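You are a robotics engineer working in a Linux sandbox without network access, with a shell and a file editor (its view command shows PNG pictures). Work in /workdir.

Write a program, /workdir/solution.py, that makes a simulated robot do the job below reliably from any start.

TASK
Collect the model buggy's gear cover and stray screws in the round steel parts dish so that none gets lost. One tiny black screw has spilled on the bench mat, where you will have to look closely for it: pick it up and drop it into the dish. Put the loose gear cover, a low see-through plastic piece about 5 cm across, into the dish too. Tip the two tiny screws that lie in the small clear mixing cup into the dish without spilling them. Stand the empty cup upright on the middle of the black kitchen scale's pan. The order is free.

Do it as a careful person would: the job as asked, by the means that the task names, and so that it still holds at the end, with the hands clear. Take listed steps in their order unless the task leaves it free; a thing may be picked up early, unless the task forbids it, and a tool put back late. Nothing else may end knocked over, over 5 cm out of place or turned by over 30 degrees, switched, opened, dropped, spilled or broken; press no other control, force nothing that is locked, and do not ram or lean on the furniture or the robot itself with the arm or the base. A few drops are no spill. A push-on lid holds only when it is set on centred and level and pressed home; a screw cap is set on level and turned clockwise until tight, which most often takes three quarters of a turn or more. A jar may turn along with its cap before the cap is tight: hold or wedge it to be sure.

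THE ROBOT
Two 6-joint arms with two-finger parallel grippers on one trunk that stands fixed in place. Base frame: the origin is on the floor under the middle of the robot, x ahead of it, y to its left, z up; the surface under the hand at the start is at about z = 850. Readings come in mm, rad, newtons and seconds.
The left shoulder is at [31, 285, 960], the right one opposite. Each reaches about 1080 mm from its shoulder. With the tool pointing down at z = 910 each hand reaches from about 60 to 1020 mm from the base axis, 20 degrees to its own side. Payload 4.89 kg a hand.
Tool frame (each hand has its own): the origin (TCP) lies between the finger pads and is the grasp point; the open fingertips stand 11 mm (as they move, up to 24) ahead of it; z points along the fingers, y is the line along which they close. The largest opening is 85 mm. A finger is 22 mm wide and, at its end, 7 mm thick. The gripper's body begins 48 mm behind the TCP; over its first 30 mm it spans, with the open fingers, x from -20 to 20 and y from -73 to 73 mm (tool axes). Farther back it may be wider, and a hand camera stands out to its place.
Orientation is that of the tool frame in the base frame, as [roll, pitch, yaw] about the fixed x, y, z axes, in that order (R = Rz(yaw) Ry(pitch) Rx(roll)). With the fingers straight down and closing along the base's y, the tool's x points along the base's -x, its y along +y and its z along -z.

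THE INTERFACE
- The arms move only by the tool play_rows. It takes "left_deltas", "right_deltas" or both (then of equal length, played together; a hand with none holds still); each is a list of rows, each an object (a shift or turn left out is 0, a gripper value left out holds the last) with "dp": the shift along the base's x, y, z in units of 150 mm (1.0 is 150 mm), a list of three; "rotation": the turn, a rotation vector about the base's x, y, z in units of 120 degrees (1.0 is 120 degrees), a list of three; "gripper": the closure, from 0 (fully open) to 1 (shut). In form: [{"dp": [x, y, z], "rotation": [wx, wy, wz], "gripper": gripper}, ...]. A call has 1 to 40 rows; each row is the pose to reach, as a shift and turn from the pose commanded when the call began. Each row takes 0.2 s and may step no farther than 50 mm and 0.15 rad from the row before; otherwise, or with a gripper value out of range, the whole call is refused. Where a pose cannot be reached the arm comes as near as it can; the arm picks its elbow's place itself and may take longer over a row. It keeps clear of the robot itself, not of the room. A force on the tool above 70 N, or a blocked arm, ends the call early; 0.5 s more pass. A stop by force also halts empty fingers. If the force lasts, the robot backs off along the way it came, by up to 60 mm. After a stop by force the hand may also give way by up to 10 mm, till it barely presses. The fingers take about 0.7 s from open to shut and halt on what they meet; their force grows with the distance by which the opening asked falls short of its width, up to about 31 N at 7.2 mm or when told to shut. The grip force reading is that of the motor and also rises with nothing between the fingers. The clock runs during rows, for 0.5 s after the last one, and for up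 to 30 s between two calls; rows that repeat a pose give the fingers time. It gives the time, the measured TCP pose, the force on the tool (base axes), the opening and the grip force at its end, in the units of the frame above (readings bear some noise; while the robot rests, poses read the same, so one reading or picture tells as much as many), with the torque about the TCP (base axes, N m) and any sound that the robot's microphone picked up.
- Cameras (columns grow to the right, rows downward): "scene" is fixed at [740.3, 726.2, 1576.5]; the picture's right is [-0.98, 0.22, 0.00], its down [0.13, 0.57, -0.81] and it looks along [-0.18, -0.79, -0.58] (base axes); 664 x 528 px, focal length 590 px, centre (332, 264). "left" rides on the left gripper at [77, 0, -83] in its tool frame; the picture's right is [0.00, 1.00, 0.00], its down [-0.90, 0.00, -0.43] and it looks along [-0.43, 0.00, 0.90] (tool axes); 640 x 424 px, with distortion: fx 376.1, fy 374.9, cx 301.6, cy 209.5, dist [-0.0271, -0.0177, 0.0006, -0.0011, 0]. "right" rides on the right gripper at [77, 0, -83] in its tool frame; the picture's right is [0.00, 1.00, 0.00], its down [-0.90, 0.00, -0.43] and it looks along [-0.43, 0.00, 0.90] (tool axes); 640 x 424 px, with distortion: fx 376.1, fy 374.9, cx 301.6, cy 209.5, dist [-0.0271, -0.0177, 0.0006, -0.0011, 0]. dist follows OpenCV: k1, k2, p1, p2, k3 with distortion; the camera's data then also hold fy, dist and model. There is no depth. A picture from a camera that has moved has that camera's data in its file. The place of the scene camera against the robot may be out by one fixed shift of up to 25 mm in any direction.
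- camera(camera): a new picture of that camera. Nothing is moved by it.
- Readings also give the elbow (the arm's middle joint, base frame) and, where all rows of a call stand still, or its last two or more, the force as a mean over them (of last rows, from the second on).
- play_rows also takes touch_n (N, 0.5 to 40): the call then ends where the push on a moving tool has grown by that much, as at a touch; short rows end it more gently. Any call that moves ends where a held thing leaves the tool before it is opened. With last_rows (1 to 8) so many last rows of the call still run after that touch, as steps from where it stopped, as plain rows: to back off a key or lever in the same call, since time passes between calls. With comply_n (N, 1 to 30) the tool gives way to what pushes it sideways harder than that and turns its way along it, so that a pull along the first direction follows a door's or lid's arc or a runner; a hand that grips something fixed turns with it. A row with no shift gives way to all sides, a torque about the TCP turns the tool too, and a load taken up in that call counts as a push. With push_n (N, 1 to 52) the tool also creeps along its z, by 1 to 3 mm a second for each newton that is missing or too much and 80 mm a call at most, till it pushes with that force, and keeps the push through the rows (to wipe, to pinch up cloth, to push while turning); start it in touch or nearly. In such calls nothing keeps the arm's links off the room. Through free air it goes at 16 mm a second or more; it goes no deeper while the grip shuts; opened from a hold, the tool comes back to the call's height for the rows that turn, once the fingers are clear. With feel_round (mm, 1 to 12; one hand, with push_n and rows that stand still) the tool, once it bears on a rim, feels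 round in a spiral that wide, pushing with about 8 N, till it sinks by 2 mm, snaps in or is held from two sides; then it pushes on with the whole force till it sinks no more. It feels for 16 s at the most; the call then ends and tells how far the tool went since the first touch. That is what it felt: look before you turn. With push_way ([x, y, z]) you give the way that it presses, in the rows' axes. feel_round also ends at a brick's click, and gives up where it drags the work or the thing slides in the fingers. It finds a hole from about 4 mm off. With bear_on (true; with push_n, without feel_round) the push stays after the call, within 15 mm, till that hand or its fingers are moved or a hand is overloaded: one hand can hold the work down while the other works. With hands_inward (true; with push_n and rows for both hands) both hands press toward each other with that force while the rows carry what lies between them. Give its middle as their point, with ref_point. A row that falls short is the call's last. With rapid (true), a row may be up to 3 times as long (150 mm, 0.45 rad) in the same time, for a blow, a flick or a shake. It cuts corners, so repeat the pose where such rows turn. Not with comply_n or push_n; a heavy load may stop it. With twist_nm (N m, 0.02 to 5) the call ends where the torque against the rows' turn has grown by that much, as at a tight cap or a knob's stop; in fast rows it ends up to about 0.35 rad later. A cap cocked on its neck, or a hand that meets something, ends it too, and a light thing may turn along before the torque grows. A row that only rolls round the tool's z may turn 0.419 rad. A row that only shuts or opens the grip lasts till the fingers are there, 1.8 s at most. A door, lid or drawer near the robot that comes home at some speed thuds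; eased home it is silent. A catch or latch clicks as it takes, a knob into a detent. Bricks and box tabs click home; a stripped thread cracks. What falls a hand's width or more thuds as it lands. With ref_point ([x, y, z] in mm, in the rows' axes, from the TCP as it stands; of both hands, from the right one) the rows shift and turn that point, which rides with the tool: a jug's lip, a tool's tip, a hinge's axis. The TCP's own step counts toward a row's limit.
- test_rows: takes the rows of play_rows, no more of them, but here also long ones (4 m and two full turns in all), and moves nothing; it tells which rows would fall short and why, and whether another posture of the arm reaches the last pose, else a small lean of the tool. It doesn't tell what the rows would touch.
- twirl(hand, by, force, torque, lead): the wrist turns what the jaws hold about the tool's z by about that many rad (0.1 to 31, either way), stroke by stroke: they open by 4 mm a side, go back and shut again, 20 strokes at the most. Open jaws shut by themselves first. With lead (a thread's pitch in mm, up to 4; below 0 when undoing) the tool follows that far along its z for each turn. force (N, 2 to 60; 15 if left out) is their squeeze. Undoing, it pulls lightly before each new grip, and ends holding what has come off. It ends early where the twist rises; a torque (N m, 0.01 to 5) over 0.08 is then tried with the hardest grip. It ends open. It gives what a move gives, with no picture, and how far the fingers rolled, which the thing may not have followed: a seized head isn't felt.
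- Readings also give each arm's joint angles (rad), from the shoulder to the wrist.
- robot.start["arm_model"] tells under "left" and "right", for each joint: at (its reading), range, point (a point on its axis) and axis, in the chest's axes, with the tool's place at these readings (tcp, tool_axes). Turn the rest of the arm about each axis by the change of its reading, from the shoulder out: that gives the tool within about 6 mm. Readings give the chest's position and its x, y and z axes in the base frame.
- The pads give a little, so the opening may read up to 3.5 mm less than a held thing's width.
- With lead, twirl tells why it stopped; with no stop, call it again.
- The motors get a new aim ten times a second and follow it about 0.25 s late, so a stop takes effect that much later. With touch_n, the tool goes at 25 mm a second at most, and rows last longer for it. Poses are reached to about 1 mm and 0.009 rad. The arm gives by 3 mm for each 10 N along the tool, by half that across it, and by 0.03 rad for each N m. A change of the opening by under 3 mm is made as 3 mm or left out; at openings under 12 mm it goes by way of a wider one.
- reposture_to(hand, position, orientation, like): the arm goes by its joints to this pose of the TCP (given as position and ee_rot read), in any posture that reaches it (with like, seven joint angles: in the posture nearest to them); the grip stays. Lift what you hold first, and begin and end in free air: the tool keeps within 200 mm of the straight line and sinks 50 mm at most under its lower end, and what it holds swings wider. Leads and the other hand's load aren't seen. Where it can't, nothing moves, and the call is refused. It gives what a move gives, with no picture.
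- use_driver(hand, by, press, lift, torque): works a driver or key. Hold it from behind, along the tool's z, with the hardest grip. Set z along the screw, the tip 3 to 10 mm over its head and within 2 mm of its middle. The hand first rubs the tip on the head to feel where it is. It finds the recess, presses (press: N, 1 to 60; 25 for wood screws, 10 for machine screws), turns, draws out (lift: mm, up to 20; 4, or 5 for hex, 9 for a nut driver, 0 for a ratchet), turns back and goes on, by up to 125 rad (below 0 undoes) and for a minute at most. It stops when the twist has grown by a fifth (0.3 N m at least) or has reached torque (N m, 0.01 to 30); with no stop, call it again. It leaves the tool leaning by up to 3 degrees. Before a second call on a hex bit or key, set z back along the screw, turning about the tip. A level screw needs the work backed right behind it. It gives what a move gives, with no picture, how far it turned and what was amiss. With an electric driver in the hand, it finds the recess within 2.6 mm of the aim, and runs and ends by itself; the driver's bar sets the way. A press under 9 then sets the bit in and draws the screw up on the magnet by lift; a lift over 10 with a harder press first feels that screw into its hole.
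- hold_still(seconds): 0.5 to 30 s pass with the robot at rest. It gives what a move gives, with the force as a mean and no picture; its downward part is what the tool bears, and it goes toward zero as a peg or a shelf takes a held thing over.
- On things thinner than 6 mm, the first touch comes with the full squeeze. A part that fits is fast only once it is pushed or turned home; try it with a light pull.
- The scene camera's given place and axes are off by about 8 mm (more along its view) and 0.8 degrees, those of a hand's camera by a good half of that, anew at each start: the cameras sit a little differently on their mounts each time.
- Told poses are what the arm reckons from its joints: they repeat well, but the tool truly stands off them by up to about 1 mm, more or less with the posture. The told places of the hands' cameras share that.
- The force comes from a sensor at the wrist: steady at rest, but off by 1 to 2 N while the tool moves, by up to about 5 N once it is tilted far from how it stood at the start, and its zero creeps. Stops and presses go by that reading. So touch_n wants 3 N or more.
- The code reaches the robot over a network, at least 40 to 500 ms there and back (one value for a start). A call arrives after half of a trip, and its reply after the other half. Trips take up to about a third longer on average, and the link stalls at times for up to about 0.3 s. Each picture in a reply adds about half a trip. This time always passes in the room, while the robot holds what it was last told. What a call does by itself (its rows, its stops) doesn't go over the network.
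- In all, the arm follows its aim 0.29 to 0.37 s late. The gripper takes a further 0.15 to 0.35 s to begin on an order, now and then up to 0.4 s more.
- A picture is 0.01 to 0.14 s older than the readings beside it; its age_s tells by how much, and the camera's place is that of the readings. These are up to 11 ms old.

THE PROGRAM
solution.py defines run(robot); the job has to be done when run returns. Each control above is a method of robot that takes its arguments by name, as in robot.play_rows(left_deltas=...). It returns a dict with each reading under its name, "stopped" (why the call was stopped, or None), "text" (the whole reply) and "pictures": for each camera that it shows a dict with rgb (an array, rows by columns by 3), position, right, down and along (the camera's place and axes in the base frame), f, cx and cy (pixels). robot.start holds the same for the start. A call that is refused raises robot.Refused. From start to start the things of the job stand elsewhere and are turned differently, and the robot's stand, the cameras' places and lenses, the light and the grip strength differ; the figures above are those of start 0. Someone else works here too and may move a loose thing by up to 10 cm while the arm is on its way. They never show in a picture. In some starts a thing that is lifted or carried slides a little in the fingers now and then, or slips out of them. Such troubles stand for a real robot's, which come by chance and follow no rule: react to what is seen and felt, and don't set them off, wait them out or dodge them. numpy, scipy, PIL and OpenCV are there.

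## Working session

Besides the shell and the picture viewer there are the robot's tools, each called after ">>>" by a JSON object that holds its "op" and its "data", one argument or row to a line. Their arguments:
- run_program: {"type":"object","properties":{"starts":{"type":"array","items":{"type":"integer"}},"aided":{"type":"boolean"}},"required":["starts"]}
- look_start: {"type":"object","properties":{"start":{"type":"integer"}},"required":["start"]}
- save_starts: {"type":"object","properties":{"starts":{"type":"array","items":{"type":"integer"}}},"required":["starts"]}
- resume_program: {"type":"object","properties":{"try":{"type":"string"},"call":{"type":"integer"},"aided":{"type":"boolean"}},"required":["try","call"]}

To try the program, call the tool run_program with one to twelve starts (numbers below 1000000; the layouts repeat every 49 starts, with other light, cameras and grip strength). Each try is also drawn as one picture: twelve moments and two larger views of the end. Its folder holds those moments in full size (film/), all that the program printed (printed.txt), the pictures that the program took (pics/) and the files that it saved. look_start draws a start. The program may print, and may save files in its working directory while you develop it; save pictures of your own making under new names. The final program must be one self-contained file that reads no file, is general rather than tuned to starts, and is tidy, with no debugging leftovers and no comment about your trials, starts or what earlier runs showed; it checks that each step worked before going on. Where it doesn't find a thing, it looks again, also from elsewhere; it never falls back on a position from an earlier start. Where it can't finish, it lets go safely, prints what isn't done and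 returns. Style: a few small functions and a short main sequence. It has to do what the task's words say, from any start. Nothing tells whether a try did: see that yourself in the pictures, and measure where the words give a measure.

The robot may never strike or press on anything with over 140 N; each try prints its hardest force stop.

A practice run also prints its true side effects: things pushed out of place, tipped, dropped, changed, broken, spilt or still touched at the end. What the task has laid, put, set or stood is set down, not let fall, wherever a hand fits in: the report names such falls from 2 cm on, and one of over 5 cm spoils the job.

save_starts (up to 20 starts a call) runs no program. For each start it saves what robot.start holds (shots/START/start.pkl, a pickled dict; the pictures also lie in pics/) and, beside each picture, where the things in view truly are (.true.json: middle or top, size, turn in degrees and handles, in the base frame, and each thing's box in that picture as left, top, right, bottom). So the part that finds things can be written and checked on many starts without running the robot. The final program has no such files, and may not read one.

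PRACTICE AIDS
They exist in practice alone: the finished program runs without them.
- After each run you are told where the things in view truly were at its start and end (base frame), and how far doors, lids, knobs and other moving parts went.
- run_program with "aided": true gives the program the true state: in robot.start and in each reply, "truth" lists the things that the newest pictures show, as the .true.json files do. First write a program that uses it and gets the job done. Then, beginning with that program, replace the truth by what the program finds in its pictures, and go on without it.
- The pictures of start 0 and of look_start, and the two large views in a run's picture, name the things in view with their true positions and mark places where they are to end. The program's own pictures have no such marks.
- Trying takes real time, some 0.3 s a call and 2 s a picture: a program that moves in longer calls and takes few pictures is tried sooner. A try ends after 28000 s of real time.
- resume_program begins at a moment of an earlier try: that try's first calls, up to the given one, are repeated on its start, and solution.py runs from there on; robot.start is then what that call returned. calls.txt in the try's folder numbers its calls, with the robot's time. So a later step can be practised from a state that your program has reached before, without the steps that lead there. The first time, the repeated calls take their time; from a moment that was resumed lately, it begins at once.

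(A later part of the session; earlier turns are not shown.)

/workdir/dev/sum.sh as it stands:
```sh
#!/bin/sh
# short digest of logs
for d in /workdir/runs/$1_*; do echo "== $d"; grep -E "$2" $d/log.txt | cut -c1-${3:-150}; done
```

>>> {"op": "run_program", "data": {
  "starts": [832,97,146,864,940,535],
  "aided": true
}}

```text
start 832: the program ran to its end; ended at 157 s after 84 calls; force stops 0; side effects: none; picture: runs/055_start832/film.png
truly, at the start (base frame, mm): steel parts dish middle [585.0, -250.0, 871.0], turned -100.0 degrees; clear gear cover middle [1020.0, 182.0, 858.0], turned 156.0 degrees; mixing cup middle [436.0, 0.0, 878.0], turned 3.0 degrees; kitchen scale pan top [558.0, 190.0, 868.0], turned -90.0 degrees; kitchen scale middle [540.0, 190.0, 859.0], turned -90.0 degrees; kitchen scale tare button middle [454.0, 135.0, 869.0], slid to -0.0 (shut 0.0, open 2.0); ribbed front wheel middle [738.0, 248.0, 877.0], turned -3.0 degrees; steering knuckle middle [738.0, 241.0, 877.0], turned to -0.0 degrees (shut -25.0, open 25.0); front suspension arm middle [736.0, 214.0, 875.0], turned to -0.1 degrees (shut -2.0, open 11.0); tie rod middle [752.0, 218.0, 877.0], slid to -0.0 (shut -7.0, open 7.0); front suspension arm middle [738.0, 137.0, 875.0], turned to -0.1 degrees (shut -2.0, open 11.0); steering rack middle [753.0, 176.0, 870.0], slid to -0.0 (shut -7.0, open 7.0); steering bellcrank middle [764.0, 186.0, 872.0], turned to -0.0 degrees (shut -25.0, open 25.0); steering knuckle middle [740.0, 109.0, 877.0], turned to -0.0 degrees (shut -25.0, open 25.0); tie rod middle [755.0, 132.0, 877.0], slid to -0.0 (shut -7.0, open 7.0); ribbed front wheel middle [740.0, 100.0, 877.0], turned 0.0 degrees
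truly, at the end (base frame, mm): steel parts dish middle [585.0, -250.0, 871.0], turned -100.0 degrees; clear gear cover middle [603.0, -252.0, 873.0], turned 99.0 degrees; mixing cup middle [436.0, 0.0, 878.0], turned 3.0 degrees; kitchen scale pan top [558.0, 190.0, 868.0], turned -90.0 degrees; battery pack middle [710.0, -310.0, 858.0], turned -102.0 degrees; motor shaft middle [790.0, -220.0, 887.0], turned to 0.0 degrees (shut 0.0, open 360.0); brushed motor middle [790.0, -220.0, 866.0], turned -90.0 degrees; battery pack middle [715.0, -380.0, 858.0], turned -10.0 degrees; motor shaft middle [805.0, -275.0, 887.0], turned to -0.0 degrees (shut 0.0, open 360.0); brushed motor middle [805.0, -275.0, 866.0], turned -90.0 degrees; battery pack middle [780.0, -350.0, 858.0], turned -82.0 degrees; cross wrench middle [815.0, -79.0, 854.0], turned -104.0 degrees; run-in stand switch middle [891.0, -248.0, 880.0], slid to 0.0 (shut 0.0, open 8.0); run-in voltage dial middle [894.0, -299.0, 884.0], turned to 0.0 degrees (shut 0.0, open 90.0); motor run-in stand middle [920.0, -295.0, 871.0], turned -90.0 degrees; ribbed front wheel middle [740.0, 100.0, 877.0], turned 0.0 degrees
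truly, parts that move: kitchen scale tare button slides from 0 (shut) to 2 (open) mm: -0 at the start, -0 to -0 on the way, -0 at the end; steering knuckle turns from -25 (shut) to 25 (open) degrees: -0 at the start, -0 to -0 on the way, -0 at the end; front suspension arm turns from -2 (shut) to 11 (open) degrees: -0.1 at the start, -0.1 to -0.1 on the way, -0.1 at the end; tie rod slides from -7 (shut) to 7 (open) mm: -0 at the start, -0 to -0 on the way, -0 at the end; front suspension arm turns from -2 (shut) to 11 (open) degrees: -0.1 at the start, -0.1 to -0.1 on the way, -0.1 at the end; steering rack slides from -7 (shut) to 7 (open) mm: -0 at the start, -0 to -0 on the way, -0 at the end; steering bellcrank turns from -25 (shut) to 25 (open) degrees: -0 at the start, -0 to -0 on the way, -0 at the end; steering knuckle turns from -25 (shut) to 25 (open) degrees: -0 at the start, -0 to -0 on the way, -0 at the end
end 156s 32 pics

start 97: the program ran to its end; ended at 157 s after 80 calls; force stops 0; side effects: none; picture: runs/055_start97/film.png
truly, at the start (base frame, mm): steel parts dish middle [585.0, -250.0, 871.0], turned -100.0 degrees; clear gear cover middle [1020.0, 182.0, 858.0], turned 156.0 degrees; mixing cup middle [436.0, 0.0, 878.0], turned 3.0 degrees; kitchen scale pan top [558.0, 190.0, 868.0], turned -90.0 degrees; kitchen scale tare button middle [454.0, 135.0, 869.0], slid to -0.0 (shut 0.0, open 2.0); kitchen scale middle [540.0, 190.0, 859.0], turned -90.0 degrees
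truly, at the end (base frame, mm): steel parts dish middle [585.0, -250.0, 871.0], turned -100.0 degrees; clear gear cover middle [603.0, -252.0, 873.0], turned 107.0 degrees; mixing cup middle [436.0, 0.0, 878.0], turned 3.0 degrees; kitchen scale pan top [558.0, 190.0, 868.0], turned -90.0 degrees; battery pack middle [710.0, -310.0, 858.0], turned -102.0 degrees; motor shaft middle [790.0, -220.0, 887.0], turned to 0.0 degrees (shut 0.0, open 360.0); battery pack middle [715.0, -380.0, 858.0], turned -10.0 degrees; brushed motor middle [790.0, -220.0, 866.0], turned -90.0 degrees; motor shaft middle [805.0, -275.0, 887.0], turned to -0.0 degrees (shut 0.0, open 360.0); brushed motor middle [805.0, -275.0, 866.0], turned -90.0 degrees; battery pack middle [780.0, -350.0, 858.0], turned -82.0 degrees; cross wrench middle [815.0, -79.0, 854.0], turned -104.0 degrees; run-in stand switch middle [891.0, -248.0, 880.0], slid to 0.0 (shut 0.0, open 8.0); run-in voltage dial middle [894.0, -299.0, 884.0], turned to 0.0 degrees (shut 0.0, open 90.0); motor run-in stand middle [920.0, -295.0, 871.0], turned -90.0 degrees; pack charger middle [840.0, -510.0, 873.0], turned -90.0 degrees
truly, parts that move: kitchen scale tare button slides from 0 (shut) to 2 (open) mm: -0 at the start, -0 to -0 on the way, -0 at the end; servo tester switch slides from 0 (shut) to 8 (open) mm: 0 at the start, 0 to 0 on the way, 0 at the end; servo tester knob turns from -70 (shut) to 70 (open) degrees: -0 at the start, -0 to -0 on the way, -0 at the end; front suspension arm turns from -2 (shut) to 11 (open) degrees: -0.1 at the start, -0.1 to -0.1 on the way, -0.1 at the end; tie rod slides from -7 (shut) to 7 (open) mm: -0 at the start, -0 to -0 on the way, -0 at the end; steering bellcrank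 turns from -25 (shut) to 25 (open) degrees: -0 at the start, -0 to -0 on the way, -0 at the end; steering bellcrank turns from -25 (shut) to 25 (open) degrees: -0 at the start, -0 to -0 on the way, -0 at the end; front suspension arm turns from -2 (shut) to 11 (open) degrees: -0.1 at the start, -0.1 to -0.1 on the way, -0.1 at the end
end 157s 31 pics

start 146: the program ran to its end; ended at 153 s after 80 calls; force stops 0; side effects: none; picture: runs/055_start146/film.png
truly, at the start (base frame, mm): steel parts dish middle [585.0, -250.0, 871.0], turned -100.0 degrees; clear gear cover middle [1020.0, 182.0, 858.0], turned 156.0 degrees; mixing cup middle [436.0, 0.0, 878.0], turned 3.0 degrees; kitchen scale pan top [558.0, 190.0, 868.0], turned -90.0 degrees; kitchen scale tare button middle [454.0, 135.0, 869.0], slid to -0.0 (shut 0.0, open 2.0); kitchen scale middle [540.0, 190.0, 859.0], turned -90.0 degrees
truly, at the end (base frame, mm): steel parts dish middle [585.0, -250.0, 871.0], turned -100.0 degrees; clear gear cover middle [600.0, -248.0, 872.0], turned 97.0 degrees; mixing cup middle [436.0, 0.0, 878.0], turned 3.0 degrees; kitchen scale pan top [558.0, 190.0, 868.0], turned -90.0 degrees; battery pack middle [710.0, -310.0, 858.0], turned -102.0 degrees; motor shaft middle [790.0, -220.0, 887.0], turned to 0.0 degrees (shut 0.0, open 360.0); battery pack middle [715.0, -380.0, 858.0], turned -10.0 degrees; brushed motor middle [790.0, -220.0, 866.0], turned -90.0 degrees; motor shaft middle [805.0, -275.0, 887.0], turned to -0.0 degrees (shut 0.0, open 360.0); brushed motor middle [805.0, -275.0, 866.0], turned -90.0 degrees; battery pack middle [780.0, -350.0, 858.0], turned -82.0 degrees; cross wrench middle [815.0, -79.0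, 854.0], turned -104.0 degrees; run-in stand switch middle [891.0, -248.0, 880.0], slid to 0.0 (shut 0.0, open 8.0); run-in voltage dial middle [894.0, -299.0, 884.0], turned to 0.0 degrees (shut 0.0, open 90.0); motor run-in stand middle [920.0, -295.0, 871.0], turned -90.0 degrees; charger mode dial middle [820.0, -520.0, 894.0], turned to 0.0 degrees (shut 0.0, open 90.0)
truly, parts that move: kitchen scale tare button slides from 0 (shut) to 2 (open) mm: -0 at the start, -0 to -0 on the way, -0 at the end; servo tester switch slides from 0 (shut) to 8 (open) mm: 0 at the start, 0 to 0 on the way, 0 at the end; servo tester knob turns from -70 (shut) to 70 (open) degrees: -0 at the start, -0 to -0 on the way, -0 at the end; front suspension arm turns from -2 (shut) to 11 (open) degrees: -0.1 at the start, -0.1 to -0.1 on the way, -0.1 at the end; tie rod slides from -7 (shut) to 7 (open) mm: -0 at the start, -0 to -0 on the way, -0 at the end; steering bellcrank turns from -25 (shut) to 25 (open) degrees: -0 at the start, -0 to -0 on the way, -0 at the end; steering bellcrank turns from -25 (shut) to 25 (open) degrees: -0 at the start, -0 to -0 on the way, -0 at the end; front suspension arm turns from -2 (shut) to 11 (open) degrees: -0.1 at the start, -0.1 to -0.1 on the way, -0.1 at the end
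end 153s 31 pics

start 864: the program ran to its end; ended at 156 s after 84 calls; force stops 0; side effects: none; picture: runs/055_start864/film.png
truly, at the start (base frame, mm): steel parts dish middle [529.0, -315.0, 871.0], turned 130.0 degrees; clear gear cover middle [1033.0, 209.0, 858.0], turned -96.0 degrees; mixing cup middle [615.0, -85.0, 878.0], turned 4.0 degrees; kitchen scale pan top [558.0, 240.0, 868.0], turned -90.0 degrees; battery pack middle [710.0, -260.0, 858.0], turned -102.0 degrees; battery pack middle [715.0, -330.0, 858.0], turned -10.0 degrees; battery pack middle [780.0, -300.0, 858.0], turned -82.0 degrees; brushed motor middle [805.0, -225.0, 866.0], turned -90.0 degrees; kitchen scale tare button middle [454.0, 185.0, 869.0], slid to -0.0 (shut 0.0, open 2.0); brushed motor middle [790.0, -170.0, 866.0], turned -90.0 degrees; charger mode dial middle [820.0, -470.0, 894.0], turned to 0.0 degrees (shut 0.0, open 90.0)
truly, at the end (base frame, mm): steel parts dish middle [529.0, -315.0, 871.0], turned 130.0 degrees; clear gear cover middle [547.0, -320.0, 873.0], turned -124.0 degrees; mixing cup middle [615.0, -85.0, 878.0], turned 4.0 degrees; kitchen scale pan top [558.0, 240.0, 868.0], turned -90.0 degrees; battery pack middle [710.0, -260.0, 858.0], turned -102.0 degrees; battery pack middle [715.0, -330.0, 858.0], turned -10.0 degrees; battery pack middle [780.0, -300.0, 858.0], turned -82.0 degrees; brushed motor middle [805.0, -225.0, 866.0], turned -90.0 degrees; brushed motor middle [790.0, -170.0, 866.0], turned -90.0 degrees; charger mode dial middle [820.0, -470.0, 894.0], turned to 0.0 degrees (shut 0.0, open 90.0); pack charger middle [840.0, -460.0, 873.0], turned -90.0 degrees; charger start key middle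 [822.0, -508.0, 888.0], slid to -0.0 (shut 0.0, open 2.0); run-in voltage dial middle [894.0, -249.0, 884.0], turned to 0.0 degrees (shut 0.0, open 90.0); battery pack middle [720.0, -600.0, 858.0], turned -20.0 degrees; motor run-in stand middle [920.0, -245.0, 871.0], turned -90.0 degrees; cross wrench middle [815.0, -29.0, 854.0], turned -104.0 degrees
truly, parts that move: kitchen scale tare button slides from 0 (shut) to 2 (open) mm: -0 at the start, -0 to -0 on the way, -0 at the end; charger mode dial turns from 0 (shut) to 90 (open) degrees: 0 at the start, 0 to 0 on the way, 0 at the end; front suspension arm turns from -2 (shut) to 11 (open) degrees: -0.1 at the start, -0.1 to -0.1 on the way, -0.1 at the end; tie rod slides from -7 (shut) to 7 (open) mm: -0 at the start, -0 to -0 on the way, -0 at the end; servo tester switch slides from 0 (shut) to 8 (open) mm: 0 at the start, 0 to 0 on the way, 0 at the end; servo tester knob turns from -70 (shut) to 70 (open) degrees: -0 at the start, -0 to -0 on the way, -0 at the end; steering rack slides from -7 (shut) to 7 (open) mm: -0 at the start, -0 to -0 on the way, -0 at the end; steering bellcrank turns from -25 (shut) to 25 (open) degrees: -0 at the start, -0 to -0 on the way, -0 at the end
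end 156s 32 pics

start 940: the program ran to its end; ended at 171 s after 80 calls; force stops 0; side effects: none; picture: runs/055_start940/film.png
truly, at the start (base frame, mm): steel parts dish middle [434.0, -242.0, 871.0], turned -108.0 degrees; clear gear cover middle [982.0, 200.0, 858.0], turned -91.0 degrees; mixing cup middle [463.0, 39.0, 878.0], turned -125.0 degrees; kitchen scale pan top [508.0, 190.0, 868.0], turned -90.0 degrees; kitchen scale tare button middle [404.0, 135.0, 869.0], slid to -0.0 (shut 0.0, open 2.0); kitchen scale middle [490.0, 190.0, 859.0], turned -90.0 degrees; front suspension arm middle [686.0, 214.0, 875.0], turned to -0.1 degrees (shut -2.0, open 11.0); front suspension arm middle [688.0, 137.0, 875.0], turned to -0.1 degrees (shut -2.0, open 11.0); steering knuckle middle [690.0, 109.0, 877.0], turned to -0.0 degrees (shut -25.0, open 25.0); steering knuckle middle [688.0, 241.0, 877.0], turned to -0.0 degrees (shut -25.0, open 25.0); ribbed front wheel middle [690.0, 100.0, 877.0], turned 0.0 degrees; ribbed front wheel middle [688.0, 248.0, 877.0], turned -3.0 degrees; steering bellcrank middle [714.0, 186.0, 872.0], turned to -0.0 degrees (shut -25.0, open 25.0); steering bellcrank middle [715.0, 166.0, 872.0], turned to -0.0 degrees (shut -25.0, open 25.0); drag link middle [729.0, 157.0, 879.0], slid to -0.0 (shut -6.0, open 6.0)
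truly, at the end (base frame, mm): steel parts dish middle [434.0, -242.0, 871.0], turned -108.0 degrees; clear gear cover middle [450.0, -243.0, 873.0], turned -129.0 degrees; mixing cup middle [463.0, 39.0, 878.0], turned -125.0 degrees; kitchen scale pan top [508.0, 190.0, 868.0], turned -90.0 degrees; battery pack middle [660.0, -310.0, 858.0], turned -102.0 degrees; battery pack middle [665.0, -380.0, 858.0], turned -10.0 degrees; brushed motor middle [740.0, -220.0, 866.0], turned -90.0 degrees; battery pack middle [730.0, -350.0, 858.0], turned -82.0 degrees; brushed motor middle [755.0, -275.0, 866.0], turned -90.0 degrees; cross wrench middle [765.0, -79.0, 854.0], turned -104.0 degrees; run-in voltage dial middle [844.0, -299.0, 884.0], turned to 0.0 degrees (shut 0.0, open 90.0); ribbed front wheel middle [690.0, 100.0, 877.0], turned 0.0 degrees; charger mode dial middle [770.0, -520.0, 894.0], turned to 0.0 degrees (shut 0.0, open 90.0); motor run-in stand middle [870.0, -295.0, 871.0], turned -90.0 degrees; kitchen scale middle [490.0, 190.0, 859.0], turned -90.0 degrees
truly, parts that move: kitchen scale tare button slides from 0 (shut) to 2 (open) mm: -0 at the start, -0 to -0 on the way, -0 at the end; front suspension arm turns from -2 (shut) to 11 (open) degrees: -0.1 at the start, -0.1 to -0.1 on the way, -0.1 at the end; front suspension arm turns from -2 (shut) to 11 (open) degrees: -0.1 at the start, -0.1 to -0.1 on the way, -0.1 at the end; steering knuckle turns from -25 (shut) to 25 (open) degrees: -0 at the start, -0 to -0 on the way, -0 at the end; steering knuckle turns from -25 (shut) to 25 (open) degrees: -0 at the start, -0 to -0 on the way, -0 at the end; steering bellcrank turns from -25 (shut) to 25 (open) degrees: -0 at the start,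 -0 to -0 on the way, -0 at the end; steering bellcrank turns from -25 (shut) to 25 (open) degrees: -0 at the start, -0 to -0 on the way, -0 at the end; drag link slides from -6 (shut) to 6 (open) mm: -0 at the start, -0 to -0 on the way, -0 at the end
end 171s 31 pics

start 535: the program ran to its end; ended at 167 s after 83 calls; force stops 0; side effects: none; picture: runs/055_start535/film.png
truly, at the start (base frame, mm): steel parts dish middle [532.0, -238.0, 871.0], turned 40.0 degrees; clear gear cover middle [1078.0, 211.0, 858.0], turned -25.0 degrees; mixing cup middle [501.0, -9.0, 878.0], turned -161.0 degrees; kitchen scale pan top [608.0, 190.0, 868.0], turned -90.0 degrees; kitchen scale tare button middle [504.0, 135.0, 869.0], slid to -0.0 (shut 0.0, open 2.0); kitchen scale middle [590.0, 190.0, 859.0], turned -90.0 degrees; ribbed front wheel middle [788.0, 248.0, 877.0], turned -3.0 degrees; steering knuckle middle [788.0, 241.0, 877.0], turned to -0.0 degrees (shut -25.0, open 25.0); front suspension arm middle [786.0, 214.0, 875.0], turned to -0.1 degrees (shut -2.0, open 11.0); front suspension arm middle [788.0, 137.0, 875.0], turned to -0.1 degrees (shut -2.0, open 11.0); steering knuckle middle [790.0, 109.0, 877.0], turned to -0.0 degrees (shut -25.0, open 25.0); ribbed front wheel middle [790.0, 100.0, 877.0], turned 0.0 degrees; steering bellcrank middle [814.0, 186.0, 872.0], turned to -0.0 degrees (shut -25.0, open 25.0); steering bellcrank middle [815.0, 166.0, 872.0], turned to -0.0 degrees (shut -25.0, open 25.0); drag link middle [829.0, 157.0, 879.0], slid to -0.0 (shut -6.0, open 6.0)
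truly, at the end (base frame, mm): steel parts dish middle [532.0, -238.0, 871.0], turned 40.0 degrees; clear gear cover middle [554.0, -246.0, 873.0], turned -82.0 degrees; mixing cup middle [501.0, -9.0, 878.0], turned -161.0 degrees; kitchen scale pan top [608.0, 190.0, 868.0], turned -90.0 degrees; battery pack middle [760.0, -310.0, 858.0], turned -102.0 degrees; battery pack middle [765.0, -380.0, 858.0], turned -10.0 degrees; brushed motor middle [840.0, -220.0, 866.0], turned -90.0 degrees; battery pack middle [830.0, -350.0, 858.0], turned -82.0 degrees; brushed motor middle [855.0, -275.0, 866.0], turned -90.0 degrees; cross wrench middle [865.0, -79.0, 854.0], turned -104.0 degrees; kitchen scale tare button middle [504.0, 135.0, 869.0], slid to -0.0 (shut 0.0, open 2.0); run-in stand switch middle [941.0, -248.0, 880.0], slid to 0.0 (shut 0.0, open 8.0); run-in voltage dial middle [944.0, -299.0, 884.0], turned to 0.0 degrees (shut 0.0, open 90.0); ribbed front wheel middle [790.0, 100.0, 877.0], turned 0.0 degrees; kitchen scale middle [590.0, 190.0, 859.0], turned -90.0 degrees; motor run-in stand middle [970.0, -295.0, 871.0], turned -90.0 degrees
truly, parts that move: kitchen scale tare button slides from 0 (shut) to 2 (open) mm: -0 at the start, -0 to -0 on the way, -0 at the end; steering knuckle turns from -25 (shut) to 25 (open) degrees: -0 at the start, -0 to -0 on the way, -0 at the end; front suspension arm turns from -2 (shut) to 11 (open) degrees: -0.1 at the start, -0.1 to -0.1 on the way, -0.1 at the end; front suspension arm turns from -2 (shut) to 11 (open) degrees: -0.1 at the start, -0.1 to -0.1 on the way, -0.1 at the end; steering knuckle turns from -25 (shut) to 25 (open) degrees: -0 at the start, -0 to -0 on the way, -0 at the end; steering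 bellcrank turns from -25 (shut) to 25 (open) degrees: -0 at the start, -0 to -0 on the way, -0 at the end; steering bellcrank turns from -25 (shut) to 25 (open) degrees: -0 at the start, -0 to -0 on the way, -0 at the end; drag link slides from -6 (shut) to 6 (open) mm: -0 at the start, -0 to -0 on the way, -0 at the end
end 167s 31 pics
```

```bash
cd /workdir; cp dev/sol.py solution.py; sh dev/sum.sh 055 "grip pose|cover lie|grip [0-9]|##|touch|cost|face"
```

```text
== /workdir/runs/055_start146
  68.3 p28 cost left 1 35.7
  68.3 p28 cost right 1 inf
  98.3 p29 cover lie [1025.   187.     3.5] err [5. 5.] angle err -3
  98.3 p29 grip pose cover left [1023.  187.  876.   -4.   21.] turn 10 [-54, -57, -72, -78]
  98.3 p29 cost left -1 75.0
  98.3 p29 cost left 1 49.6
  98.3 p29 grip pose cover left [ 584. -250.  888.   -2.    0.] turn 50 [-20, -20, -20, -20]
  98.3 p29 grip pose cover left [1023.  187.  876.   -4.   21.] turn 10 [-54, -57, -72, -78]
 113.9 p29 grip 25 35.5
 125.1 p30 grip pose cover left [ 606. -251.  891.  -51.   21.] turn 0 [-20, -20, -20, -20]
 134.3 p30 touch [ 606. -251.  875.  -51.   21.] [ 606. -251.  894.  -51.   21.]
== /workdir/runs/055_start535
  67.5 p28 cost left 1 162.0
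  67.5 p28 cost right 1 inf
  99.7 p29 cover lie [1068.   210.     0.3] err [-10.  -1.] angle err -2
  99.7 p29 grip pose cover left [1065.  210.  876.   -2.   31.] turn 10 [-84, -90, -96, -102]
  99.7 p29 cost left -1 116.6
  99.7 p29 cost left 1 160.0
 108.8 p29 face -1 [1033.  221.  984.  -12.   26.] [0.052, 1.216, 0.0, 0.225, 1.89, 1.51, 3.005]
 108.8 p29 grip pose cover left [ 532. -236.  888. -144.    0.] turn -90 [-20, -20, -20, -20]
 108.8 p29 grip pose cover left [1065.  211.  876.  -12.   30.] turn 0 [-26, -32, -50, -68]
 120.8 p29 grip 25 34.6
 132.9 p30 grip pose cover left [ 541. -233.  890.  -54.   31.] turn 0 [-21, -21, -21, -21]
 142.5 p30 touch [ 541. -233.  874.  -54.   31.] [ 541. -233.  890.  -53.   31.]
== /workdir/runs/055_start832
  64.8 p28 cost left 1 67.6
  64.8 p28 cost right 1 inf
  96.5 p29 cover lie [1026.   186.     3.5] err [6. 4.] angle err -3
  96.5 p29 grip pose cover left [1024.  186.  876.    6.   22.] turn 20 [-50, -59, -65, -74]
  96.5 p29 cost left -1 82.6
  96.5 p29 cost left 1 51.4
  96.5 p29 grip pose cover left [ 582. -250.  888.   -2.    0.] turn 50 [-20, -20, -20, -20]
  96.5 p29 grip pose cover left [1024.  186.  876.    6.   22.] turn 20 [-50, -59, -65, -74]
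 113.1 p29 grip 25 34.4
 124.2 p30 grip pose cover left [ 606. -253.  891.  -51.   22.] turn 0 [-20, -20, -20, -20]
 133.5 p30 touch [ 606. -253.  875.  -51.   22.] [ 607. -254.  891.  -51.   22.]
== /workdir/runs/055_start864
  64.4 p28 cost left 1 97.3
  64.4 p28 cost right 1 inf
  96.5 p29 cover lie [1029.   216.     5.4] err [-4.  7.] angle err -1
  96.5 p29 grip pose cover left [1027.  217.  876.  -22.   19.] turn -10 [-33, -45, -55, -69]
  96.5 p29 cost left -1 38.2
  96.5 p29 cost left 1 41.4
  96.5 p29 grip pose cover left [ 526. -316.  888.    2.    0.] turn 60 [-20, -20, -20, -20]
  96.5 p29 grip pose cover left [1027.  217.  876.  -22.   19.] turn -10 [-33, -45, -55, -69]
 112.5 p29 grip 25 34.6
 123.9 p30 grip pose cover left [ 544. -309.  891.  -56.   20.] turn 0 [-20, -20, -20, -20]
 133.2 p30 touch [ 544. -309.  875.  -56.   20.] [ 543. -310.  891.  -56.   20.]
== /workdir/runs/055_start940
  85.3 p28 cost left 1 33.9
  85.3 p28 cost right 1 inf
 115.1 p29 cover lie [977.  206.    5.4] err [-5.  6.] angle err -6
 115.1 p29 grip pose cover left [976. 206. 876. -13.   8.] turn 0 [8, 1, -11, -29]
 115.1 p29 grip pose cover left [ 432. -242.  888.   -1.    0.] turn 60 [-20, -20, -20, -20]
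 115.1 p29 grip pose cover left [976. 206. 876. -13.   8.] turn 0 [8, 1, -11, -29]
 127.5 p29 grip 25 34.7
 140.8 p30 grip pose cover left [ 447. -234.  890.  -59.    8.] turn 0 [-20, -20, -20, -20]
 151.1 p30 touch [ 447. -234.  874.  -59.    8.] [ 446. -234.  890.  -60.    8.]
== /workdir/runs/055_start97
  69.9 p28 cost left 1 39.7
  69.9 p28 cost right 1 inf
 101.0 p29 cover lie [1025.   186.     3.5] err [5. 4.] angle err -3
 101.0 p29 grip pose cover left [1023.  186.  876.   -4.   21.] turn 10 [-48, -60, -69, -78]
 101.0 p29 cost left -1 75.3
 101.0 p29 cost left 1 52.7
 101.0 p29 grip pose cover left [ 584. -248.  888.   -2.    0.] turn 50 [-20, -20, -20, -20]
 101.0 p29 grip pose cover left [1023.  186.  876.   -4.   21.] turn 10 [-48, -60, -69, -78]
 117.0 p29 grip 25 36.0
 128.4 p30 grip pose cover left [ 606. -253.  891.  -51.   21.] turn 0 [-20, -20, -20, -20]
 137.7 p30 touch [ 606. -253.  875.  -51.   21.] [ 607. -253.  891.  -51.   21.]
```

```bash
cd /workdir; cmp dev/sol.py solution.py && cp solution.py dev/sol_056.py; awk 'length>120' solution.py; (for i in $(seq 1 150); do free -m | awk '/Mem/{print $3}'; sleep 8; done > /tmp/mem.txt &)
```

```text
(no output)
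```

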